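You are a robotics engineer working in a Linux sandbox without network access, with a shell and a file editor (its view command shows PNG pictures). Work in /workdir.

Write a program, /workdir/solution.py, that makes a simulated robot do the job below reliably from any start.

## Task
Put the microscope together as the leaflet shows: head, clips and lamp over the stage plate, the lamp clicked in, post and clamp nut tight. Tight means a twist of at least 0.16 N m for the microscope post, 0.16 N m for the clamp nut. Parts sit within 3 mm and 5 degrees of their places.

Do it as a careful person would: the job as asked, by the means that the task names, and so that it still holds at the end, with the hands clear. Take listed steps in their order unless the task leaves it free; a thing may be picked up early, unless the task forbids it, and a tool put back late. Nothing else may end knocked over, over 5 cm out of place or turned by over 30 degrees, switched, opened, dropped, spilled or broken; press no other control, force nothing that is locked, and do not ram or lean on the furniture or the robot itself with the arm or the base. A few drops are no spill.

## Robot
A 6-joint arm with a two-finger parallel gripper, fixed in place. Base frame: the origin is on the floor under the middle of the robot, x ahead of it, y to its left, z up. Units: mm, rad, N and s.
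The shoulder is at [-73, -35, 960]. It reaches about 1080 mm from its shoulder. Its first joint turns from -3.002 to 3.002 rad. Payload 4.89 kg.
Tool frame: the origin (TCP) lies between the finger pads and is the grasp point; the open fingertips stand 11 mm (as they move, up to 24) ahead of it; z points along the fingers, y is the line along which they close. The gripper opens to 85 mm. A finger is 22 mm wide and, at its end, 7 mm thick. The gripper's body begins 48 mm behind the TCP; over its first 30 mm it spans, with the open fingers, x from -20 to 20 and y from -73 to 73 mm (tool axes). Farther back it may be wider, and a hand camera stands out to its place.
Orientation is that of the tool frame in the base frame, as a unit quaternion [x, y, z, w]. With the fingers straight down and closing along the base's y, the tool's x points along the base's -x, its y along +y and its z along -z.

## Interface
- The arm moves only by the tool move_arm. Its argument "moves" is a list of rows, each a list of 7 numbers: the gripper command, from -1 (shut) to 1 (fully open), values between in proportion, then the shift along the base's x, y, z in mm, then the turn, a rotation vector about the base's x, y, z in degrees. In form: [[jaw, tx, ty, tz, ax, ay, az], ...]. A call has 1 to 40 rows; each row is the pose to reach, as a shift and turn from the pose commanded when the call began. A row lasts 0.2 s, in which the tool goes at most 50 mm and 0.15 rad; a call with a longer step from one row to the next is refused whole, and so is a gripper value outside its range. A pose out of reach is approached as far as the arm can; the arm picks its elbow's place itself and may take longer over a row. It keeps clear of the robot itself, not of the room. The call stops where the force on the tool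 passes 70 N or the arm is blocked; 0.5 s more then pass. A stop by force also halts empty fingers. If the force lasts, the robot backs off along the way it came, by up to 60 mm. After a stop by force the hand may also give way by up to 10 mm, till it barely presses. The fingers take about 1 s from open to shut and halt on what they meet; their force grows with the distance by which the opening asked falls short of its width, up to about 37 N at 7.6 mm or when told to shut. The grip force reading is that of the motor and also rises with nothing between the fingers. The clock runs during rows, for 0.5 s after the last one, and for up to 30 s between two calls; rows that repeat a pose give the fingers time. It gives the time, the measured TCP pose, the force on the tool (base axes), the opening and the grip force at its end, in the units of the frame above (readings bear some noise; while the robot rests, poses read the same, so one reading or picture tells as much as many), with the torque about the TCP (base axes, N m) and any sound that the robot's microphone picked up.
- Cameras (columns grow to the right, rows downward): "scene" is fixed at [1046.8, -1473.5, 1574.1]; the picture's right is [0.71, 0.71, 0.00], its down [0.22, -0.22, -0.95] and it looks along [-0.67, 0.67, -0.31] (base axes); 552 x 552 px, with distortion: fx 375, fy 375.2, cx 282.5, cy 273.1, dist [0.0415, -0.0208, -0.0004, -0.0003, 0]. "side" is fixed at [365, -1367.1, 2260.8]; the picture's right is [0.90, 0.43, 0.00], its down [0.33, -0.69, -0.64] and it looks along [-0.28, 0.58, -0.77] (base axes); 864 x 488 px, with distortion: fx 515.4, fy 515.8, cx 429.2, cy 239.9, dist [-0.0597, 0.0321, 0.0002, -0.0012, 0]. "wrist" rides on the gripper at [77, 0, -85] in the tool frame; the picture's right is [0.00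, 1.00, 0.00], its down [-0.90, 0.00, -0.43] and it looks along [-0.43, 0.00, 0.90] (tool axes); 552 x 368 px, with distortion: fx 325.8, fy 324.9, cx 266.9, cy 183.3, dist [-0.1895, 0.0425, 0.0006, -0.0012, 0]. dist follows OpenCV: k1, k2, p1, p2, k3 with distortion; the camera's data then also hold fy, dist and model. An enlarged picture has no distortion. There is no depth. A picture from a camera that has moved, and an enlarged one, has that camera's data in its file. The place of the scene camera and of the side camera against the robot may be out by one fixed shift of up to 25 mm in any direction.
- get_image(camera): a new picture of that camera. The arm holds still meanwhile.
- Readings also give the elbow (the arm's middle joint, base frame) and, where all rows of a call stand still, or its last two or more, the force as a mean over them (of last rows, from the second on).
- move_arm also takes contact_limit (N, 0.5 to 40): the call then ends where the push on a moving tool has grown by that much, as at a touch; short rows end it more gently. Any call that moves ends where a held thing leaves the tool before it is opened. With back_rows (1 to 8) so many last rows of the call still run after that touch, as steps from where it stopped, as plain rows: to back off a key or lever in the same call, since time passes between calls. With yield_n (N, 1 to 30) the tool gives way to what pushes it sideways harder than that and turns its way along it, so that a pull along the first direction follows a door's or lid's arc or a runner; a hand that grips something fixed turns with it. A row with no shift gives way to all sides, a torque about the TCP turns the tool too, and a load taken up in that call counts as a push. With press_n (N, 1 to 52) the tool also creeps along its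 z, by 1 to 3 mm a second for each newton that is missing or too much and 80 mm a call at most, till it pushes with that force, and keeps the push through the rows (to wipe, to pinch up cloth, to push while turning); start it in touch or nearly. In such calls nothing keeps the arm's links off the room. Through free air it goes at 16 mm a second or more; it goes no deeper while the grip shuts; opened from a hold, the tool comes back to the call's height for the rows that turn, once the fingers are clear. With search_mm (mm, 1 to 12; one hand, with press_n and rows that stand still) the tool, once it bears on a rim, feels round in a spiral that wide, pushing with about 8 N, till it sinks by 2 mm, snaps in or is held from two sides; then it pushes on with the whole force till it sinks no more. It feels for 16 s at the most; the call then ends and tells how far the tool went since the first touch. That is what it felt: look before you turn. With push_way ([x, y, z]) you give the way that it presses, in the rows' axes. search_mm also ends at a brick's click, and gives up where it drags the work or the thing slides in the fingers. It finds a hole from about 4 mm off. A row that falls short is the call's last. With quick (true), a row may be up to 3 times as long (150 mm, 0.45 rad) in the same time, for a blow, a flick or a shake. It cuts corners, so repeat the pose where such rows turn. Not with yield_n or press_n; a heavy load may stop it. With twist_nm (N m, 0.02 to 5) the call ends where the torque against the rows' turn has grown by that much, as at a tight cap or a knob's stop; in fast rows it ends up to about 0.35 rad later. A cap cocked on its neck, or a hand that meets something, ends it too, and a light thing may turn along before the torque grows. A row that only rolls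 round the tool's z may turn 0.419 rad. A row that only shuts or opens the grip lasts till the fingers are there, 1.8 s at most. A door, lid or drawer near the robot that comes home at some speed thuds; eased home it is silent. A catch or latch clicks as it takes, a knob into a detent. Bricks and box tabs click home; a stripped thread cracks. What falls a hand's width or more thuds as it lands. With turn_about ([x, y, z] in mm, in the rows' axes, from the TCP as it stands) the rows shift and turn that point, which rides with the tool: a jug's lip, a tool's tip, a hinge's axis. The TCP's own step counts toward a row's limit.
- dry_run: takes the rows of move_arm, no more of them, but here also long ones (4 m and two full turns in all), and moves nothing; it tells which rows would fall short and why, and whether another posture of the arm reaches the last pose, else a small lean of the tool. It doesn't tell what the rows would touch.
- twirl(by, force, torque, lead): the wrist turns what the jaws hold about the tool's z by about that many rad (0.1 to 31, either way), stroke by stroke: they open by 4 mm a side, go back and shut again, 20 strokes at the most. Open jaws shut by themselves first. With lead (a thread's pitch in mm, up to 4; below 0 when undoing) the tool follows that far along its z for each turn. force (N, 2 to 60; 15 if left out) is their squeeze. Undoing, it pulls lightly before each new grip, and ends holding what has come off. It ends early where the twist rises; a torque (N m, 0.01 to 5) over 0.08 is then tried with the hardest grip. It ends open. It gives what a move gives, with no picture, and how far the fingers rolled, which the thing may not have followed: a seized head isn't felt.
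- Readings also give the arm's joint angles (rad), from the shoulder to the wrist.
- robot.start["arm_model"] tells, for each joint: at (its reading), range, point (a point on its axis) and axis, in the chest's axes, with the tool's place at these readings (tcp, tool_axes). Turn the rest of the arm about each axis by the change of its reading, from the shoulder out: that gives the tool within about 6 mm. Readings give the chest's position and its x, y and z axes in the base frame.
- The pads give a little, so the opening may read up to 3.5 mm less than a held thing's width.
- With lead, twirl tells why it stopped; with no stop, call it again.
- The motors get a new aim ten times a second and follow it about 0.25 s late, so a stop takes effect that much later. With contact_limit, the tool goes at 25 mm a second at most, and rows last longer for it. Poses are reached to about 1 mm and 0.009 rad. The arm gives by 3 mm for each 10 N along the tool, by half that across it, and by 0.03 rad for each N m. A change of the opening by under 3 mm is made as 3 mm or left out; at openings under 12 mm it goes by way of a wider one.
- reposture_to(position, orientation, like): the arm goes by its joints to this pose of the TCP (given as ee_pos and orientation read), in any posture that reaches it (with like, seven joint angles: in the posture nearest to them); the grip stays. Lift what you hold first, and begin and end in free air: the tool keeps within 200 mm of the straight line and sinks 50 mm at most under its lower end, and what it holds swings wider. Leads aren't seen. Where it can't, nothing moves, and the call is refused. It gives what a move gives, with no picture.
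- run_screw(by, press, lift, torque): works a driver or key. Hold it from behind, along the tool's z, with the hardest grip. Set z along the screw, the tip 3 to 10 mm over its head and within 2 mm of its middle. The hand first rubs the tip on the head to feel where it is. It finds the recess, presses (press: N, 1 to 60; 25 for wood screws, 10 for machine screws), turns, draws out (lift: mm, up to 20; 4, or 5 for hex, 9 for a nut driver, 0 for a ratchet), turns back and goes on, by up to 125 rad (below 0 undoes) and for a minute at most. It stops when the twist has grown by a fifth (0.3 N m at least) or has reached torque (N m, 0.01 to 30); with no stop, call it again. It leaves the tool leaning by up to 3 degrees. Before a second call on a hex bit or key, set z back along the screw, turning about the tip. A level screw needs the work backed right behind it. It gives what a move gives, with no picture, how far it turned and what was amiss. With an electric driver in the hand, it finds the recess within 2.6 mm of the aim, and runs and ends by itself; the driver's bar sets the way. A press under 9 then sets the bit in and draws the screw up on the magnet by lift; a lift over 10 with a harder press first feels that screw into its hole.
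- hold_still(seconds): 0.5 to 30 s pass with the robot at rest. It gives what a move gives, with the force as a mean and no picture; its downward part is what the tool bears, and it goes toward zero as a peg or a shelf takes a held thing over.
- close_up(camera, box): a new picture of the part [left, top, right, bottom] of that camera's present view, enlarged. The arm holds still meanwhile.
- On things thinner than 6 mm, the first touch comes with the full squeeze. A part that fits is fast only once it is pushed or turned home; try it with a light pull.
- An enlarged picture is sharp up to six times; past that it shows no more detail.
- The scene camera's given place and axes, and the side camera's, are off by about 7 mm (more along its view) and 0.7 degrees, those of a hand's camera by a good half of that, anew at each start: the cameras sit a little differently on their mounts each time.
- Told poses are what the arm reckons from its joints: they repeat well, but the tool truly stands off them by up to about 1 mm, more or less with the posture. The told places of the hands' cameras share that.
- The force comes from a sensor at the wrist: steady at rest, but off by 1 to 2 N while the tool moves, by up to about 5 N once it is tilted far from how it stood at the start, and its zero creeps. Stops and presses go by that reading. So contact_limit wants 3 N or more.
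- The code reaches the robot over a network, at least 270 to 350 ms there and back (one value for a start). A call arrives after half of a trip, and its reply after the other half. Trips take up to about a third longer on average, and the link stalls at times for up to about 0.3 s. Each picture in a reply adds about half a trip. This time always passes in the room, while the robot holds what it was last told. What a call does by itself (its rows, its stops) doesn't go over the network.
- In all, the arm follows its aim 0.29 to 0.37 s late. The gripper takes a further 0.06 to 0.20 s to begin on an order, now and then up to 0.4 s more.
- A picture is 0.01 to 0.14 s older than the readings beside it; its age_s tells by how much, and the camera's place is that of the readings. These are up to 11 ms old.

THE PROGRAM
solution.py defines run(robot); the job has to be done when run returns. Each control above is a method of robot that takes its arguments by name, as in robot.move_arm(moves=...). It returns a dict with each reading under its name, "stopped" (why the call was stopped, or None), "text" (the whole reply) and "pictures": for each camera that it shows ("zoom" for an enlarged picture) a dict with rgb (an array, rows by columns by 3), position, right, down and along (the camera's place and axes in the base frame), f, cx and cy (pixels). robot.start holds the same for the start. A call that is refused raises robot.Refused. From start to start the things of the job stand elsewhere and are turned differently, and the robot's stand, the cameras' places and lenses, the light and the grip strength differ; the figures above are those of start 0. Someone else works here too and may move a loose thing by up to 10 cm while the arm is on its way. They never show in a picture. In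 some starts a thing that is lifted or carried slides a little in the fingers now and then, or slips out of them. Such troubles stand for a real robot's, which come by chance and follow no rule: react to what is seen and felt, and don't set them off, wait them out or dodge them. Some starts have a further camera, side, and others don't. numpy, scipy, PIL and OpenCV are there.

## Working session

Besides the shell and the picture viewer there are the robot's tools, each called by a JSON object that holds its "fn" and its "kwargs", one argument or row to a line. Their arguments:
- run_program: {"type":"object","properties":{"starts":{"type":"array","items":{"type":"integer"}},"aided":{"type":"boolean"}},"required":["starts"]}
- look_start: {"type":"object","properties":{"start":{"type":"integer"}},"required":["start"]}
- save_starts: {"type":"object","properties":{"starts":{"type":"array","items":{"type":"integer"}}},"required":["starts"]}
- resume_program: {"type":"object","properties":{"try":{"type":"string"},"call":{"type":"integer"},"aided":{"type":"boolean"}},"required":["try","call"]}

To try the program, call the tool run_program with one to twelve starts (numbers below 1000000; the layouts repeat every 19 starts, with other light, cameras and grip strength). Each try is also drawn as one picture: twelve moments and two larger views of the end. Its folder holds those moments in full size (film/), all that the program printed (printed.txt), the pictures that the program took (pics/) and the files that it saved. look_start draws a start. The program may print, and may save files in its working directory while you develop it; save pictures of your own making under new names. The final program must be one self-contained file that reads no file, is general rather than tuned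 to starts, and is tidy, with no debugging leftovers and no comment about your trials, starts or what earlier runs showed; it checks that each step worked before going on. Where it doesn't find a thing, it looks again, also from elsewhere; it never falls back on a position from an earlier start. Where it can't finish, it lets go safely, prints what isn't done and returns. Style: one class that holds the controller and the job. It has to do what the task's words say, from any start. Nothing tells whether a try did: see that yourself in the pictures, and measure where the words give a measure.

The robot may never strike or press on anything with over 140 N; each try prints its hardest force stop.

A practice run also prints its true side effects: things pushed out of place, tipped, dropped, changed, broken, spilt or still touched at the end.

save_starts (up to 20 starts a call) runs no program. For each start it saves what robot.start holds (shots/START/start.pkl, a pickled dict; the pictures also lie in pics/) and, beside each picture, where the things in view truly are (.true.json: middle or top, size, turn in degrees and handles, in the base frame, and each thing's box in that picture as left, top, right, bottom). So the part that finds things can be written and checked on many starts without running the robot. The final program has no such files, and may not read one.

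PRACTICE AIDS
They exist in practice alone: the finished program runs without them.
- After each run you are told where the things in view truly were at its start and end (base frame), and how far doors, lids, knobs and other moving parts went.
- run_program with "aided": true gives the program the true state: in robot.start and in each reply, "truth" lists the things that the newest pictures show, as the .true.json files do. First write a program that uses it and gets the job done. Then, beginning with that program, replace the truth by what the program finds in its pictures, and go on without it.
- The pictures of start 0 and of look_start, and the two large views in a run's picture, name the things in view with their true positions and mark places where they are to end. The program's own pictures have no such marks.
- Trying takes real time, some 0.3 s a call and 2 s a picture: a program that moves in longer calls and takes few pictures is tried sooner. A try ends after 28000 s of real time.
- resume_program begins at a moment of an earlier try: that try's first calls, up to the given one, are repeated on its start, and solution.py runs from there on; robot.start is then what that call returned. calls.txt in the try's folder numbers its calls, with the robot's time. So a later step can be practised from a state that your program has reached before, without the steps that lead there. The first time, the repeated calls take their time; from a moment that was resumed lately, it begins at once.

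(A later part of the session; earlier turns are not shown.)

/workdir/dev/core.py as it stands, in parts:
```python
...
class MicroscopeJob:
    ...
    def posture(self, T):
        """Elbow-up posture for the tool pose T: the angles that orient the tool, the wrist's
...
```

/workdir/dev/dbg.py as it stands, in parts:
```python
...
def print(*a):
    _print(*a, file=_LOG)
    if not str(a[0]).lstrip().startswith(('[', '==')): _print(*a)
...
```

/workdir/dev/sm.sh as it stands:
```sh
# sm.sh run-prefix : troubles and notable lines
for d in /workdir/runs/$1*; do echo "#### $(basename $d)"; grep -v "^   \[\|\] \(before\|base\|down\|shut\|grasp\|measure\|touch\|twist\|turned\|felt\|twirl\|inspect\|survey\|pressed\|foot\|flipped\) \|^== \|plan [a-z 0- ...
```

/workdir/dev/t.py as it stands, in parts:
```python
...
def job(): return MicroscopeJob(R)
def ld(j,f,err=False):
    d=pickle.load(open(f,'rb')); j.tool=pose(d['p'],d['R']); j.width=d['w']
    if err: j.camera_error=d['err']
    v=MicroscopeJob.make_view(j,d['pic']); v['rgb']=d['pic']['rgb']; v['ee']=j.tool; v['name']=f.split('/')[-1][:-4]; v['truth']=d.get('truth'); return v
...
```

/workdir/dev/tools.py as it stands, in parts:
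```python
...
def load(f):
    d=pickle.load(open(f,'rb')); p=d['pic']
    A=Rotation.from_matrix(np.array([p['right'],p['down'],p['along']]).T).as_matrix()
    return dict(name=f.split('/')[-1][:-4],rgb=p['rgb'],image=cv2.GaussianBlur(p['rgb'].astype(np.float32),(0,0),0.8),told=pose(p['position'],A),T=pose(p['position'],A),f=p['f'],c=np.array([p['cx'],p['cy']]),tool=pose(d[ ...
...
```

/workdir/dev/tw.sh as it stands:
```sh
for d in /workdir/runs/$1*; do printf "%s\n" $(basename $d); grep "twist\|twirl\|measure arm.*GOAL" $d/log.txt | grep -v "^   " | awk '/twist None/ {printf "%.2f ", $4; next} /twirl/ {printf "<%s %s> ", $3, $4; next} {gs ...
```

```bash
cd /workdir/dev; sed -n '/^== \[78\]/,$p' /workdir/runs/041_start125/log.txt | cut -c1-150; sh tw.sh 041; sh sm.sh 041 | grep -v "^plate\[\|assembled"
```

```text
== [78] t=175 clip 2
[84] measure clip 2 0.87 [ 0.1  0.3 -0.1] [-0.6  1.  -0.4] at [ 69.1 768.4 751.3] tilt 168
[88] measure nut 0.88 [ 0.3  0.5 -1. ] [-0.1  0.1  0. ] at [ 39.  773.3 752.4] tilt 0
[88] plan nut floor cost 2.3 lean (15 15) w 30 held 9.0 play 6 6
[91] before nut 0.87 [-0.2 -0.1  0.9] [-0.   0.1 -3. ] at [ 38.8 773.2 753.3] tilt 0
[92] down nut 0.00 [ 0.1 -0.2 -0.4] [-0.1  0.1 -0.3] F=[-1.6  0.8  0.8]
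[94] shut nut 0.63 [-0.7  0.2  0.1] [-0.1 -0.5 -0.1] w=30.0
[97] grasp nut 0.70 [ 0.6 -0.  -0.4] [ 0.2  1.1 -0.3] w=30.0
[98] touch nut 0.78 [-0.2 -0.5  0.8] [-0.2  0.2 -0.3] F=[0.  0.4 1.6]
[105] measure nut 0.85 [ 0.1 -0.2 -0.8] [ 0.1 -0.1 -0.7] at [360.  582.8 752. ] tilt 0
[109] measure clip 2 0.86 [-0.1 -0.  -0.2] [ 0.  -0.1  0. ] at [ 69.1 768.5 751.5] tilt 168
[109] plan clip 2 flip cost 6.2 lean (48 36) w 12 held 6.5 play 6 6
[112] before clip 2 0.86 [ 0.1 -0.9  1.1] [-2.3 -0.8 -0.1] at [ 69.4 768.8 749.5] tilt 166
[113] down clip 2 0.00 [-0.5  0.3 -0.5] [ 0.  -0.   0.1] F=[-1.2 -1.   3.4]
[115] shut clip 2 0.74 [-1.6  0.4  2. ] [-0.2 -3.  -0.1] w=11.8
[119] grasp clip 2 0.79 [0.7 0.3 0. ] [-0.1  3.8 -0.3] w=11.8
   [120] w=11.8 F=[-3.4  3.1  1. ] out of reach, approached as far as the arm can: row 11 (row 11: joint 3 at its end (1 is at the shoulder); short by
[120] flipped clip 2 0.00 [-15.5  -0.6 -18.3] [ -0.1 -40.1  -0.1] F=[-3.4  3.1  1. ]
   [123] w=23.7 F=[-3.7  2.4 -1.2] out of reach, approached as far as the arm can: row 1 (row 1: joint 3 at its end (1 is at the shoulder); short by 8
[133] measure clip 2 0.82 [-28.6 -34.2  14.1] [  39.  -169.     8.5] at [ 38.6 719.1 752.3] tilt 170
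clip 2: there is no way to grip it
[137] foot foot 0.98 [ 0.2 -0.1 -0. ] [-0.  0. -0.] at [251.3 661.1 758.1] tilt 0
[141] measure clip 2 0.80 [-0.2 -0.2 -0.3] [-0.4 -1.2  0. ] at [ 38.9 719.2 752.5] tilt 169
clip 2: there is no way to grip it
[145] foot foot 0.98 [ 0.1 -0.2 -0. ] [-0.  0.  0.] at [251.1 661.  758.1] tilt 0
[149] measure clip 2 0.86 [-0.   0.1  0.4] [-0.5  0.1 -0.1] at [ 38.8 719.3 752. ] tilt 169
clip 2: there is no way to grip it
[153] foot foot 0.99 [ 0.2 -0.4 -0. ] [-0.  0.  0.] at [251.1 660.9 758.1] tilt 0
[157] measure clip 2 0.81 [ 0.1  0.1 -0.2] [ 0.  -0.2 -0. ] at [ 38.7 719.3 752.2] tilt 169
clip 2: there is no way to grip it
Stopped: the clip 2 could not be fitted.
Not done: clip 2, lamp, post, ring, arm, nut, head, eyepiece 1, eyepiece 2.
041_start107
<post 3.32> <post 3.23> 0.17 0.23 0.27 0.29 0.29 0.32 0.35 0.32 0.28 0.22 0.21 0.17 0.23 0.30 0.36 0.40 {arm 0.5} <nut 2.16> <nut -0.44> <nut -0.84> 0.22 0.25 {arm 6.7} {arm 0.5} {arm 0.5} {arm 0.9} 
041_start112
<post 1.87> <post 1.38> 0.22 0.25 0.28 0.25 0.21 0.19 0.28 0.28 0.30 0.31 0.39 {arm -0.9} {arm -0.3} <nut 4.69> <nut 1.69> <nut 1.49> 0.14 0.18 0.19 0.23 {arm -0.6} {arm -0.6} {arm -0.8} 
041_start114
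<post 1.85> <post 1.45> 0.15 0.16 0.15 0.19 0.15 0.17 0.21 0.24 0.26 0.23 0.23 0.19 0.16 0.15 0.15 0.17 0.23 0.30 0.30 0.28 0.27 0.23 0.19 0.19 0.16 0.16 {arm -2.1} {arm } <nut 3.71> <nut 1.31> <nut 1.01> 0.21 0.25 {arm 7.6} {arm 0.5} {arm 0.5} {arm 0.5} 
041_start116
<post 1.07> <post 0.09> 0.20 0.21 0.24 0.25 0.25 0.28 0.31 0.33 0.35 0.44 {arm -0.2} <nut 4.67> <nut 2.86> <nut 2.23> 0.12 0.16 0.17 0.24 {arm -0.3} {arm -0.4} {arm -0.7} 
041_start122
<post 2.34> <post 2.24> 0.21 0.25 0.26 0.29 0.31 0.30 0.33 0.39 {arm -0.4} <nut 4.76> <nut 2.06> <nut 1.46> 0.20 0.22 0.27 {arm 4.3} {arm 0.6} {arm 0.6} {arm } 
041_start125

041_start136
<post 1.54> <post 1.64> 0.13 0.11 0.10 0.17 0.18 0.19 0.20 0.23 0.25 0.20 0.19 0.15 0.14 0.09 0.10 0.18 0.22 0.21 0.08 0.17 0.14 0.13 0.11 0.16 0.22 0.23 {arm -0.9} <nut 4.28> <nut 1.88> <nut 0.88> 0.12 0.13 0.17 0.19 0.25 {arm -6.9} {arm -0.4} {arm -0.3} {arm -0.8} 
041_start137
<post 2.11> <post 2.13> 0.18 0.23 0.23 0.29 0.29 0.29 0.34 0.42 {arm 0.6} <nut 4.20> <nut 2.51> <nut 1.49> 0.15 0.19 0.19 0.27 {arm } {arm 0.5} {arm 0.5} {arm 0.5} 
041_start138
<post 1.42> <post 0.34> 0.22 0.27 0.27 0.29 0.28 0.35 0.47 {arm -1.6} {arm -0.1} <nut 4.12> <nut 2.52> <nut 1.72> 0.15 0.17 0.20 0.24 {arm 4.6} {arm 0.6} {arm 0.7} {arm 0.5} 
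041_start151
<post 2.10> <post 2.21> 0.17 0.11 0.15 0.18 0.20 0.22 0.27 0.31 0.32 0.26 0.24 0.22 0.22 0.18 0.18 0.13 0.19 0.17 0.28 0.25 0.21 0.18 0.17 0.18 0.16 0.18 {arm -0.8} <nut 4.48> <nut 2.08> <nut 1.98> 0.10 0.16 0.13 0.19 0.22 0.27 {arm -2.6} {arm -0.6} {arm -0.5} {arm -0.2} 
041_start158
<post 2.23> <post 1.33> 0.11 0.15 0.16 0.16 0.18 0.19 0.25 0.21 0.26 0.26 0.32 0.44 {arm -0.1} <nut 3.42> <nut -0.08> <nut -0.27> 0.17 0.19 0.24 {arm 11.2} {arm 0.4} {arm 0.5} {arm 0.5} 
041_start77
<post 2.92> <post 2.93> 0.15 0.16 0.17 0.18 0.21 0.18 0.22 0.28 0.26 0.28 0.30 0.24 0.21 0.20 0.17 0.14 0.20 0.17 0.30 0.35 0.24 0.22 0.19 0.16 0.18 0.22 {arm -0.1} <nut 6.61> <nut 4.32> <nut 2.11> 0.14 0.15 0.16 0.23 {arm 3.6} {arm 0.2} {arm 0.3} {arm 0.1} 
#### 041_start107
[108] plan lamp holder cost 8.3 lean (32 60) w 18 held 4.0 play 3.5 6
#### 041_start112
[115] plan lamp holder cost 7.1 lean (54 38) w 18 held 5.5 play 3.5 6
#### 041_start114
[114] plan eyepiece 2 floor cost 1.2 lean (0 0) w 29 held 19.0 play 6 6
#### 041_start116
#### 041_start122
[108] plan lamp floor cost 1.4 lean (3 0) w 18 held 16.0 play 6 6
ring: it has been moved
[234] search ring 0.69  at [197.5 748.7 750.5] tilt 0
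#### 041_start125
[88] plan nut floor cost 2.3 lean (15 15) w 30 held 9.0 play 6 6
[109] plan clip 2 flip cost 6.2 lean (48 36) w 12 held 6.5 play 6 6
clip 2: there is no way to grip it
clip 2: there is no way to grip it
clip 2: there is no way to grip it
clip 2: there is no way to grip it
Stopped: the clip 2 could not be fitted.
Not done: clip 2, lamp, post, ring, arm, nut, head, eyepiece 1, eyepiece 2.
#### 041_start136
[114] plan lamp floor cost 1.8 lean (1 0) w 18 held 16.0 play 6 6
eyepiece 1: it slipped out of the fingers
[413] search eyepiece 1 0.39  at [514.3 361.  757. ] tilt 88
[421] plan eyepiece 1 floor cost 5.5 lean (49 45) w 29 held 8.5 play 6 6
[482] plan eyepiece 2 floor cost 5.1 lean (31 60) w 29 held 6.0 play 6 6
   [402] w=0.0 F=[-0.6 -0.6  0.8] heard: thud, thud | stopped in row 8: the held thing left the tool; the commanded pose is now the measured one
#### 041_start137
[141] plan lamp floor cost 1.7 lean (1 0) w 18 held 20.0 play 6 6
lamp: it slipped out of the fingers
[160] search lamp 0.25  at [257.7 614.1 768.4] tilt 92
   [149] w=0.0 F=[ 0.3  1.1 -0.3] heard: thud | stopped in row 19: the held thing left the tool; the commanded pose is now the measured one
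#### 041_start138
[108] plan lamp floor cost 2.6 lean (0 2) w 18 held 16.0 play 3.5 6
arm: it slipped out of the fingers
[253] search arm 0.42  at [ 89.9 892.6 764.1] tilt 0
arm: it slipped out of the fingers
[276] search arm 0.43  at [105.1 889.3 763.8] tilt 0
   [242] w=0.0 F=[ 0.2  0.3 -0.2] heard: thud | stopped in row 5: the held thing left the tool; the commanded pose is now the measured one
   [265] w=4.3 F=[-0.4  0.4 -0.1] heard: thud | stopped in row 10: the held thing left the tool; the commanded pose is now the measured one
#### 041_start151
[108] plan lamp floor cost 1.4 lean (1 2) w 18 held 16.0 play 6 6
eyepiece 2: it has been moved
[423] search eyepiece 2 0.67  at [395.5 372.  764.7] tilt 0
#### 041_start158
#### 041_start77
clip 1: it has been moved
[138] plan lamp floor cost 3.3 lean (15 15) w 18 held 13.0 play 3.5 6
```

```bash
cd /workdir/runs; for d in 0[0-4]*_start*; do [ -f $d/log.txt ] && grep -H "slipped" $d/log.txt | sed 's#/log.txt##'; done; grep "joint 3" 041_start125/log.txt | cut -c1-330; cd ../dev; cat a28.py; sed -n '/^== \[39[0-9]\]/,$p' /workdir/runs/041_start136/log.txt | grep -v "inspect\|before\|base\|foot" | cut -c1-130
```

```text
021_start39:eyepiece 2: it slipped out of the fingers
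021_start54:plate: it slipped out of the fingers
031_start64:arm: it slipped out of the fingers
041_start136:eyepiece 1: it slipped out of the fingers
041_start137:lamp: it slipped out of the fingers
041_start138:arm: it slipped out of the fingers
041_start138:arm: it slipped out of the fingers
   [120] w=11.8 F=[-3.4  3.1  1. ] out of reach, approached as far as the arm can: row 11 (row 11: joint 3 at its end (1 is at the shoulder); short by 5.0 mm and 0.0 rad)
   [123] w=23.7 F=[-3.7  2.4 -1.2] out of reach, approached as far as the arm can: row 1 (row 1: joint 3 at its end (1 is at the shoulder); short by 8.0 mm and 0.0 rad)
from t import *
import sys
j=job()
run=sys.argv[1]
S={}
for f in sorted(glob.glob(f'/workdir/runs/{run}/s*.pkl')):
    d=pickle.load(open(f,'rb')); n=next(n for n in STEPS if n not in d['done']); S.setdefault(n,d)
for n in sys.argv[2:]:
    d=S[n]; k=kind_of(n)
    for ri,rest in enumerate(floor_rests(k)):
      res=[]
      for where,yaw in itertools.product(([0,-150,-22],[115,20,-22]),(0,70,160,250)):
        j.things=dict(d['things']); j.done=list(d['done']); j.floor=d['floor']
        j.things[n]=j.things['foot']@pose(where,rot(Z,yaw))@rest
        t0=time.time(); txt=''
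        for step in range(4):
            try: m=j.plan(n,pose(PLATE_DROP*Z*(n=='plate'))@j.goal(n))
            except Trouble as e: txt+='FAIL'; break
            except AttributeError: txt+='NEIGH'; break
            txt+=f"{m['aim'][:2]}{m['cost']:.0f}"
            if m['aim']=='goal': break
            j.things[n]=m['put'] if m['aim']!='flip' else pose([*m['put'][:2,3],j.floor+4])@RESTS['clip'][1]
        res.append(txt)
      print(n,ri,'up',rest[2,:3].round(1),res,flush=True)
```

```bash
cd /workdir/dev; sed -n '/^== \[38[0-9]\]/,$p' /workdir/runs/041_start136/log.txt | grep -v "inspect\|before\|base\|foot" | cut -c1-130 | head -70; python - <<'EOF'
import pickle
s=pickle.load(open('/workdir/shots/125/start.pkl','rb')); print(s['arm_model']['range'], s['arm_model']['at'])
EOF
sed -n 118,124p /workdir/runs/041_start125/calls.txt
```

```text
== [380] t=1144 arm
[384] measure arm 0.68 GOAL [-0.1  0.8 -0.7] [-0.1  0.9 -0.8]
== [384] t=1156 eyepiece 1
[390] measure eyepiece 1 0.88 [ 0.2 -0.1  0.9] [-0.1  0.   0. ] at [413.1 414.6 767.3] tilt 0
[394] measure head 0.66 GOAL [ 1.   0.5 -0.1] [ 0.4 -0.8  0.5]
[394] plan eyepiece 1 goal cost 1.3 lean (7 18) w 29 held 20.0 play 6 6
[398] down eyepiece 1 0.00 [0.3 0.4 0.1] [ 0.1  0.  -0.3] F=[-0.1 -0.2  1.4]
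[400] shut eyepiece 1 0.73 [-0.4 -0.3  0.7] [-0.   0.1 -0. ] w=28.8
   [402] w=0.0 F=[-0.6 -0.6  0.8] heard: thud, thud | stopped in row 8: the held thing left the tool; the commanded pose is now th
eyepiece 1: it slipped out of the fingers
[413] search eyepiece 1 0.39  at [514.3 361.  757. ] tilt 88
[417] measure eyepiece 1 0.60 [-1.4  4.2 -0.2] [3.  0.1 0.5] at [513.  360.6 760. ] tilt 91
[421] measure head 0.66 GOAL [ 0.8  0.5 -0.2] [ 0.5 -0.8  0.5]
[421] plan eyepiece 1 floor cost 5.5 lean (49 45) w 29 held 8.5 play 6 6
[425] down eyepiece 1 0.00 [-0.  -0.3 -0.5] [-0.2  0.2 -0.1] F=[-1.  -2.   2.7]
[427] shut eyepiece 1 0.79 [-0.9 -0.1  1.2] [ 0.1  0.6 -0.8] w=28.8
[430] grasp eyepiece 1 0.76 [ 0.2 -0.  -0.1] [ 0. -0. -0.] w=28.8
[431] touch eyepiece 1 1.14 [0.4 0.6 1.1] [-0.1  0.   0. ] F=[-0.9 -2.1  2. ]
[438] measure eyepiece 1 0.84 [0.4 0.  0.5] [ 0.  -0.1  0.1] at [142.5 720.6 767.3] tilt 0
[442] measure head 0.68 GOAL [ 1.1  0.3 -0.2] [ 0.4 -0.9  0.5]
[442] plan eyepiece 1 goal cost 1.3 lean (8 18) w 29 held 20.0 play 6 6
[446] down eyepiece 1 0.00 [-0.4 -0.6  0. ] [ 0.2 -0.   0.3] F=[-0.1 -0.3  0.9]
[448] shut eyepiece 1 0.80 [-0.5 -0.1  0.6] [-0.5  0.1 -0.5] w=28.8
[451] grasp eyepiece 1 0.80 [ 0.1  0.  -0.1] [ 0.  -0.1  0. ] w=28.8
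[453] touch eyepiece 1 1.69 [ 0.7 -0.2  1.7] [-0.2  0.  -0. ] F=[-1.2 -2.6  1.5]
[460] measure eyepiece 1 0.81 GOAL [-0.2  0.6  1.6] [-0.1  0.3 90.4]
== [468] t=1366 eyepiece 2
[478] measure eyepiece 2 0.65 [-6.4 -9.6 15.1] [ 84.9 -38.8 -38. ] at [453.6 329.9 759. ] tilt 91
[482] measure head 0.63 GOAL [ 0.8  0.6 -0.4] [ 0.3 -1.  -0.2]
[482] plan eyepiece 2 floor cost 5.1 lean (31 60) w 29 held 6.0 play 6 6
[486] down eyepiece 2 0.00 [0.3 0.6 0.5] [ 0.1 -0.1  0.3] F=[-0.6 -1.7  1. ]
[488] shut eyepiece 2 0.80 [ 0.1 -0.5  0.3] [0.3 0.  0.9] w=28.3
[491] grasp eyepiece 2 0.86 [-3.1  0.1  1.8] [-0.1 -1.  -0.5] w=28.3
[492] touch eyepiece 2 1.27 [ 0.1 -0.6  1.3] [-0.1  0.1  0.1] F=[ 0.3 -1.3 -0.6]
[499] measure eyepiece 2 0.84 [-0.7 -0.4  0.3] [-0.  -0.   0.1] at [143.4 720.3 767.3] tilt 0
[503] measure head 0.62 GOAL [ 0.9  0.5 -0.4] [ 0.3 -1.  -0.2]
[503] plan eyepiece 2 goal cost 1.4 lean (7 18) w 29 held 20.0 play 6 6
[507] down eyepiece 2 0.00 [ 0.1 -0.2 -0.5] [-0.   0.1  0. ] F=[-0.6 -1.   0.5]
[509] shut eyepiece 2 0.82 [-0.3 -0.2  0.2] [-0.3  0.3 -0.3] w=28.8
[512] grasp eyepiece 2 0.78 [ 0.  0. -0.] [-0. -0. -0.] w=28.8
[514] touch eyepiece 2 1.85 [0.1 0.  1.9] [-0.2 -0.1  0.2] F=[-1.1 -2.1  0.8]
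[521] measure eyepiece 2 0.75 GOAL [-0.3  0.2  1.7] [ 0.1  0.5 90.5]
== [529] t=1517 lamp
[533] measure lamp 0.64 GOAL [-0.2 -0.1  0.3] [-0.3 -0.1  0.2]
The microscope is assembled.
[[-2.96706, 2.96706], [-1.65806, 1.95477], [0.0, 0.0], [0.03491, 2.86234], [-1.15192, 4.76475], [-2.96706, 2.96706], [-3.05433, 3.05433]] [0.8491, 0.0665, 0.0, 1.87309, 1.93958, 1.5708, 0.84875]
118 269.9 s move_arm
119 270.2 s close_up
120 273.5 s move_arm
121 274.8 s move_arm
122 276.3 s move_arm
123 277.5 s move_arm
124 281.1 s move_arm
```

```bash
cd /workdir/dev; cat > a35.py <<'EOF'
from t import *
j=job()
for f in ['112','115','119','125']:
    for g in sorted(glob.glob(f'/workdir/runs/041_start125/v{f}*.pkl')):
        v=ld(j,g); a,jo,sp=j.posture(j.tool); print(f,j.tool[:3,3],j.tool[:3,2],sp,np.degrees(a))
print(j.upper_arm,j.forearm)
EOF
python a35.py; (python a28.py 041_start136 'clip 2' nut plate ring > o1.txt 2>&1 &) ; python a28.py 041_start136 lamp post 'eyepiece 1' arm > o2.txt 2>&1; cat o1.txt o2.txt
```

```text
112 [ 33.  724.  788.8] [ 0.47  0.58 -0.67] 88.96037331073919 [  90.56  -41.03  118.1  -151.13]
115 [ 47.3 740.7 769.6] [ 0.47  0.58 -0.67] 82.81751979684002 [  89.18  -41.58  117.19 -152.31]
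119 [ 46.7 747.6 822.8] [ 0.3  -0.51 -0.81] 21.912443347418957 [ 86.79  31.38 108.97 151.81]
125 [ 39.5 758.3 884.4] [ 0.14 -0.07 -0.99] 121.9908876882738 [ 84.02   3.3   98.21 112.7 ]
424.9878108035168 392.0495618338068
clip 2 0 up [0.  0.3 1. ] ['go3', 'go3', 'go4', 'go3', 'go3', 'go3', 'go5', 'go3']
clip 2 1 up [ 0.   0.2 -1. ] ['fl4go3', 'fl6go3', 'fl5go3', 'fl4go3', 'fl10go3', 'FAIL', 'fl10go3', 'FAIL']
clip 2 2 up [-1.  0.  0.] ['FAIL', 'FAIL', 'FAIL', 'FAIL', 'FAIL', 'FAIL', 'FAIL', 'FAIL']
clip 2 3 up [1. 0. 0.] ['FAIL', 'FAIL', 'FAIL', 'FAIL', 'FAIL', 'FAIL', 'FAIL', 'FAIL']
nut 0 up [0. 0. 1.] ['go1', 'go1', 'go1', 'go1', 'go2', 'go2', 'go2', 'go2']
nut 1 up [ 0.  0. -1.] ['fl4FAIL', 'fl4FAIL', 'fl4FAIL', 'fl4FAIL', 'NEIGH', 'NEIGH', 'NEIGH', 'NEIGH']
nut 2 up [0. 1. 0.] ['fl4go2', 'fl4go2', 'FAIL', 'fl4go2', 'FAIL', 'FAIL', 'FAIL', 'FAIL']
plate 0 up [0. 0. 1.] ['go4', 'go4', 'go4', 'go4', 'FAIL', 'FAIL', 'FAIL', 'FAIL']
ring 0 up [0. 0. 1.] ['go3', 'go3', 'go3', 'go3', 'go5', 'go5', 'go5', 'go5']
lamp 0 up [-1.   0.1  0. ] ['ho4go1', 'ho5go1', 'ho4go1', 'ho4go1', 'FAIL', 'FAIL', 'FAIL', 'ho6go1']
lamp 1 up [1.  0.1 0. ] ['go5', 'go5', 'go5', 'fl2go5', 'fl2go5', 'FAIL', 'ho11go2', 'fl3go5']
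post 0 up [0. 0. 1.] ['go1', 'go1', 'go1', 'go1', 'go1', 'go1', 'go1', 'go1']
post 1 up [0. 1. 0.] ['fl3go1', 'fl3go1', 'fl3go1', 'fl3go1', 'NEIGH', 'fl4go1', 'fl5go1', 'FAIL']
eyepiece 1 0 up [0. 0. 1.] ['go1', 'go1', 'go1', 'go1', 'go1', 'go1', 'go1', 'go1']
eyepiece 1 1 up [ 0.  0. -1.] ['fl3go6', 'fl3go6', 'fl3go6', 'fl3go6', 'fl4go6', 'fl4go6', 'fl4go6', 'fl4go6']
eyepiece 1 2 up [0. 1. 0.] ['fl4go1', 'go6', 'fl1go6', 'fl3go1', 'fl6go6', 'fl4go1', 'fl1go6', 'fl2go6']
arm 0 up [0. 0. 1.] ['go2', 'go2', 'go2', 'go2', 'go2', 'go5', 'go2', 'go2']
arm 1 up [-1.  0.  0.] ['fl4fl5go2', 'fl4fl5go2', 'fl5go2', 'fl7go2', 'fl4fl5go2', 'fl4fl5go2', 'fl4fl5go2', 'fl7go2']
arm 2 up [1. 0. 0.] ['fl4fl5go2', 'fl6go2', 'fl7go2', 'fl6go2', 'fl4fl5go2', 'FAIL', 'NEIGH', 'fl6go2']
arm 3 up [ 0.  0. -1.] ['FAIL', 'FAIL', 'FAIL', 'FAIL', 'FAIL', 'FAIL', 'FAIL', 'FAIL']
```

```bash
cd /workdir/dev; ls; wc -l geo.py parts.py ctl_*.py dbg.py r0.py; cat mk.sh; cat r0.py; cat parts.py
```

```text
a1.py
a10.py
a11.py
a12.py
a13.py
a14.py
a15.py
a16.py
a17.py
a18.py
a19.py
a2.py
a20.py
a21.py
a22.py
a23.py
a24.py
a25.py
a26.py
a27.py
a28.py
a29.py
a3.py
a30.py
a31.py
a32.py
a33.py
a34.py
a35.py
a4.py
a5.py
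a6.py
a7.py
a8.py
a9.py
bak
bak5
bak6
base.py
cal2.pkl
core.py
ctl_1.py
ctl_2.py
ctl_3.py
ctl_4.py
ctl_5.py
dbg.py
e1.py
e2.py
e3.py
ed.py
f1.py
f2.py
f3.py
f4.py
f5.py
geo.py
lg.sh
mk.sh
mont.py
o1.txt
o2.txt
parts.py
pr.sh
r0.py
r1.py
r2.py
r3.py
r4.py
r5.py
r6.py
r7.py
r7a.py
r8.py
r8a.py
r9.py
sm.sh
t.py
things0.pkl
things1.pkl
things11.pkl
things15.pkl
things16.pkl
things3.pkl
things5.pkl
things6.pkl
things7.pkl
things9.pkl
tools.py
tw.sh
vw.py
  312 geo.py
  179 parts.py
  170 ctl_1.py
   98 ctl_2.py
  235 ctl_3.py
  286 ctl_4.py
  308 ctl_5.py
   58 dbg.py
    4 r0.py
 1650 total
cd /workdir/dev; cat geo.py parts.py ctl_*.py > core.py; cat core.py "$@" > ../solution.py


def run(robot):
    Dbg(robot).run()


def rod(a, b, profile, colour, **marks):
    """A lathe shape along the line from a to b; profile is a function of the length."""
    a, b = np.array(a, float), np.array(b, float)
    return lathe(profile(np.linalg.norm(b - a)), colour, pose(a, swing(Z, b - a)), **marks)


def disc(x, y, radius, z=0.05):
    return lathe([(radius, z), (0, z)], OTHER, pose([x, y, 0]), rims=[0])


def cup(x, y, outer, inner, height):
    return lathe([(outer, 0), (outer, height), (inner, height), (inner, 0)], OTHER, pose([x, y, 0]),
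                 rims=[1, 2], limbs=[0])


def rounded_box(low, high, r, colour):
    low, high = np.array(low, float), np.array(high, float)
    corners = [np.array(c) for c in itertools.product(*zip(low + r, high - r))]
    return [box(low + r * (1 - axis), high - r * (1 - axis), colour) for axis in (X, Y, Z)] + [
        rod(a, b, lambda n: [(r, 0), (r, n)], colour, limbs=[0])
        for a, b in itertools.combinations(corners, 2) if np.sum(a != b) == 1]


def tray(*holders):
    corners = [(137.3, 102.3, 5.5), (-137.3, 102.3, 5.5), (-137.3, -102.3, 5.5), (137.3, -102.3, 5.5)]
    rim = [rod(a, b, lambda n: [(2.5, 0), (2.5, n)], OTHER) for a, b in zip(corners, corners[1:] + corners)]
    return list(holders) + rim


def resting(kind, R, lift=0.0):
    """The pose of a part that lies turned by R, centred over the origin, lift above the floor."""
    cloud = CLOUDS[kind] @ R.T
    low, high = cloud.min(axis=0), cloud.max(axis=0)
    return pose([*-(low + high)[:2] / 2, lift - low[2]], R)


LAMP_HOLDER = (-65, 60, 13)
FLIP_ANGLE = 84
PITCH = 1.25
SNUG, ENOUGH = 0.075, 0.185  # twists in N m: where fast turning ends, and the least that counts as tight
TIGHT = {'post': 0.37, 'nut': 0.225}  # the aims; the post's is higher so that the nut does not turn it
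TRAY_OUTLINE = [box([-141, -106, 2], [141, 106, 2], OTHER, edges='t')]
TUBES = [pose([x, -13.6, 99.4], rot(X, 25)) for x in (-28, 28)]
NECK = [(0, 0, 27), (0, 0, 42.7), (0, -2.8, 52.9), (0, -9.8, 57.7), (0, -18.9, 53.1)]
SHAPES = {
    'stand-tray': tray(cup(62, -30, 6.5, 2.1, 13), cup(109, -30, 6.5, 2.1, 13), cup(5, 54.5, 17.5, 13.6, 10),
                       box([65, 27, 0], [105, 67, 7], OTHER)),
    'optics-tray': tray(cup(-65, 60, 10.4, 3.1, 13), cup(55, 35, 27.6, 23.6, 12)),
    'foot': [box([-60, -85, -22], [60, 85, 0], LIGHT, edges='t'),
             disc(0, -25, 29.4), disc(21, 14, 2.1), disc(-21, 14, 2.1), disc(44, 22, 5.4, 0.2),
             lathe([(16, 0), (16, 4), (3.9, 4)], LIGHT, pose([0, 58, 0]), rims=[1]),
             lathe([(3.9, 4), (3.9, 15.5), (0, 15.5)], CHROME, pose([0, 58, 0]), limbs=[0])],
    'plate': [lathe([(0, 0), (28.3, 0), (29, 0.7), (29, 7), (28.7, 7.3), (0, 7.3)], DARK, rims=[2, 4])],
    'clip': [lathe([(0, -10), (1.9, -10), (1.9, 0), (6, 0), (6, 11.5), (5, 12.6)], CHROME, rims=[3, 5], limbs=[1, 3]),
             lathe([(5, 12.6), (0, 12.6)], LIGHT),
             box([-4, -44, 2.8], [4, -5, 3.6], LIGHT, edges='t')],
    'lamp': [lathe([(0, 0), (9, 0), (9, 24.8), (5.1, 29.6), (0, 29.6)], DARK, rims=[1, 2], limbs=[1, 2]),
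             lathe([(0, -10), (2.9, -10), (2.9, 0)], CHROME, limbs=[1]),
             rod((0, -17.5, 53), (0, -25.5, 42.1), lambda n: [(0, 0), (4, 0), (6.4, 3.7), (6.4, n), (0, n)], DARK,
                 rims=[3], limbs=[1, 2])]
    + [rod(a, b, lambda n: [(0, 0), (2.7, 0), (2.7, n), (0, n)], CHROME, limbs=[1]) for a, b in zip(NECK, NECK[1:])],
    'post': [lathe([(0, 0), (13, 0), (13, 70), (10, 70), (10, 118.5), (8, 120.7), (3.9, 120.7), (3.9, 133), (0, 133)],
                   CHROME, rims=[2, 3, 4, 5, 7], limbs=[1, 3, 6])],
    'ring': [lathe([(10.3, 0.8), (18, 0.8), (18, 11.3), (10.3, 11.3), (10.3, 0.8)], DARK, rims=[0, 1, 2, 3], limbs=[1])],
    'arm': [lathe([(10.2, 0), (18, 0), (18, 40), (10.2, 40), (10.2, 0)], LIGHT, rims=[1, 2, 3], limbs=[1]),
            lathe([(23.3, 9), (29.5, 9), (29.5, 26), (24.5, 26), (23.3, 25), (23.3, 9)], LIGHT, pose([0, -83, 0]),
                  rims=[0, 1, 2, 3], limbs=[1]),
            box([-14, -48.8, 2], [14, -12, 39.7], LIGHT, edges='t'), box([-11, -57, 10], [11, -48.8, 25], LIGHT)]
    + [lathe([(0, 14.3), (12.5, 14.3), (12.5, 26.6), (7, 28.6), (0, 28.6)], DARK, pose([0, -34, 21.5], rot(Y, a)),
             rims=[1, 2, 3], limbs=[1]) for a in (-90, 90)],
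    'nut': [lathe([(0, 0.7), (15.1, 0.7), (15.1, 12), (14.6, 12), (14.6, 15.8), (8, 17.5), (0, 18)], DARK,
                  rims=[1, 4], limbs=[1])],
    'head': [lathe([(0, 0), (21.7, 0), (22.7, 1), (22.7, 38)], DARK, rims=[2], limbs=[2])]
    + rounded_box([-44, -25, 38], [44, 25, 72.3], 4, LIGHT)
    + [lathe([(14.5, -38), (14.5, 0), (12, 0), (11.6, -0.5), (11.6, -22), (0, -22)], DARK, at, rims=[1, 2], limbs=[0])
       for at in TUBES],
    'eyepiece': [lathe([(0, 0.5), (11.2, 0.5), (11.2, 20)], CHROME, rims=[1], limbs=[1]),
                 lathe([(11.2, 20), (14.3, 20), (14.3, 25.6), (14.3, 27.8), (14.3, 41.5), (12.9, 44), (8.5, 44)], DARK,
                       rims=[1, 2, 3, 5, 6], limbs=[1, 3]),
                 lathe([(8.5, 44), (0, 44)], OTHER)],
}
CLOUDS = {kind: surface(shapes) for kind, shapes in SHAPES.items()}
MIDDLES = {kind: (cloud.min(axis=0) + cloud.max(axis=0)) / 2 for kind, cloud in CLOUDS.items()}
RADII = {kind: np.linalg.norm(cloud - MIDDLES[kind], axis=1).max() for kind, cloud in CLOUDS.items()}
UPRIGHT = np.eye(3)
RESTS = {kind: [resting(kind, *way) for way in ways] for kind, ways in {
    'head': [(rot(X, tilt),) for tilt in (0, -90, 88, -123.5, 155)] + [(rot(Y, tilt),) for tilt in (90, -90, 62.5, -62.5)],
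    'arm': [(UPRIGHT,), (rot(Y, 90),), (rot(Y, -90),), (rot(X, 180),)],
    'plate': [(UPRIGHT, 7), (UPRIGHT,)],
    'post': [(UPRIGHT,), (rot(X, 90),)],
    'eyepiece': [(UPRIGHT,), (rot(X, 180),), (rot(X, 90),)],
    'ring': [(UPRIGHT,)],
    'nut': [(UPRIGHT,), (rot(X, 180),), (rot(X, 90),)],
    'lamp': [(UPRIGHT, 3), (rot(Y, 90) @ rot(Z, 6),), (rot(Y, -90) @ rot(Z, -6),)],
    'clip': [(UPRIGHT, 3), (rot(X, 16),), (rot(X, 168),), (rot(Y, 90),), (rot(Y, -90),)],
}.items()}
# Where a part may be gripped: the y of an upright line through it, from and to which height on that line,
# how wide the part is there, and the directions of the closing line (degrees about z, from the part's y).
GRIPS = {
    'plate': [(0, 0.5, 7, 58, [0])],
    'clip': [(0, 0, 12, 12, [90, 270]), (0, 4, 12, 12, [0, 180])],
    'lamp': [(0, 0, 24.8, 18, [90, 270, 6, -6, 174, 186]), (0, 30.5, 43, 5.4, [6, -6, 174, 186])],
    'post': [(0, 85, 118, 20, [0]), (0, 35, 70, 26, [0])],
    'ring': [(0, 0.5, 11.5, 36, [0])],
    'arm': [(-15.4, 27, 40, 66.8, [0, 180])],
    'nut': [(0, 1, 15, 30, [0])],
    'head': [(0, 42, 69, 50, [0, 180]), (0, 4, 27, 45.4, [90, 270])],
    'eyepiece': [(0, 22, 42, 28.6, [0])],
}
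# The leaflet's steps: the part, what it goes onto, its place there, and how far it goes in.
STEPS = {
    'plate': ('foot', pose([0, -25, -3.5]), 4),
    'clip 1': ('foot', pose([-21, 14, 0]), 10),
    'clip 2': ('foot', pose([21, 14, 0]), 10),
    'lamp': ('foot', pose([44, 22, 0], rot(Z, -43.1)), 10),
    'post': ('foot', pose([0, 58, 4]), 12),
    'ring': ('foot', pose([0, 58, 74]), 64),
    'arm': ('foot', pose([0, 58, 86]), 52),
    'nut': ('foot', pose([0, 58, 126.5]), 12),
    'head': ('arm', pose([0, -83, -12]), 38),
    'eyepiece 1': ('head', TUBES[0] @ pose([0, 0, -20]), 20),
    'eyepiece 2': ('head', TUBES[1] @ pose([0, 0, -20]), 20),
}
ROUND = ('plate', 'post', 'ring', 'nut', 'eyepiece')
TRAYS = ('stand-tray', 'optics-tray')
SCREWED = ('post', 'nut')
FASTENED = ('lamp', 'post', 'nut')
SHORT = {'plate': 0.8, 'lamp': 1.0, 'post': 5.4, 'nut': 7.4}  # how far above its place a part is first borne
HEAD_PLAY = 0.6  # degrees about the post that the head goes before the arm follows
PLATE_DROP = 3.0  # the plate's recess leaves too little to grip, so it is let go above its place
PARTS = ('head', 'arm', 'plate', 'post', 'eyepiece 1', 'eyepiece 2', 'ring', 'nut', 'lamp', 'clip 1', 'clip 2')


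def kind_of(name):
    return name.split()[0]


def floor_rests(kind):
    """The rests of a part that need no holder."""
    return [rest for rest in RESTS[kind] if apply(rest, CLOUDS[kind])[:, 2].min() < 1]


def any_rests(kind):
    """Poses of a part with any side up, as when it leans on something."""
    if kind in ROUND:
        return [resting(kind, rot(X, tilt)) for tilt in range(0, 91 if kind in ('plate', 'ring') else 181, 10)]
    return [resting(kind, rot(X, tilt) @ rot(Z, way)) for tilt in range(0, 181, 18)
            for way in np.linspace(0, 360, 1 + int(19 * np.sin(np.radians(tilt))), endpoint=False)]


def apart(kind, a, b):
    """How far two poses of a part differ, in mm and in degrees; a round part may be turned about its axis."""
    middle = MIDDLES[kind]
    cosine = a[:3, 2] @ b[:3, 2] if kind in ROUND else (np.trace(a[:3, :3].T @ b[:3, :3]) - 1) / 2
    return np.linalg.norm(apply(a, middle) - apply(b, middle)), np.degrees(np.arccos(np.clip(cosine, -1, 1)))


def spins(kind, T):
    """The poses that a part at T can't be told from; for a round part, the first has its y level."""
    if kind not in ROUND:
        return [T]
    start = np.degrees(np.arctan2(T[2, 1], T[2, 0]))
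    return [T @ pose(R=rot(Z, start + turn)) for turn in range(0, 360, 20)]


def grip_cost(grip, depth):
    """How poor a grip is when the fingertips go this far past the part's axis: by the length that the pads hold."""
    held = 0.5 * np.count_nonzero(grip['strip'] < depth - 0.7)
    return 14 / held + 6 / grip['width'] if held >= 2 else np.inf


class Trouble(Exception):
    """A step that did not go as it should; the greater its weight, the less often it is tried again."""

    def __init__(self, what, weight=1):
        super().__init__(what)
        self.weight = weight
```

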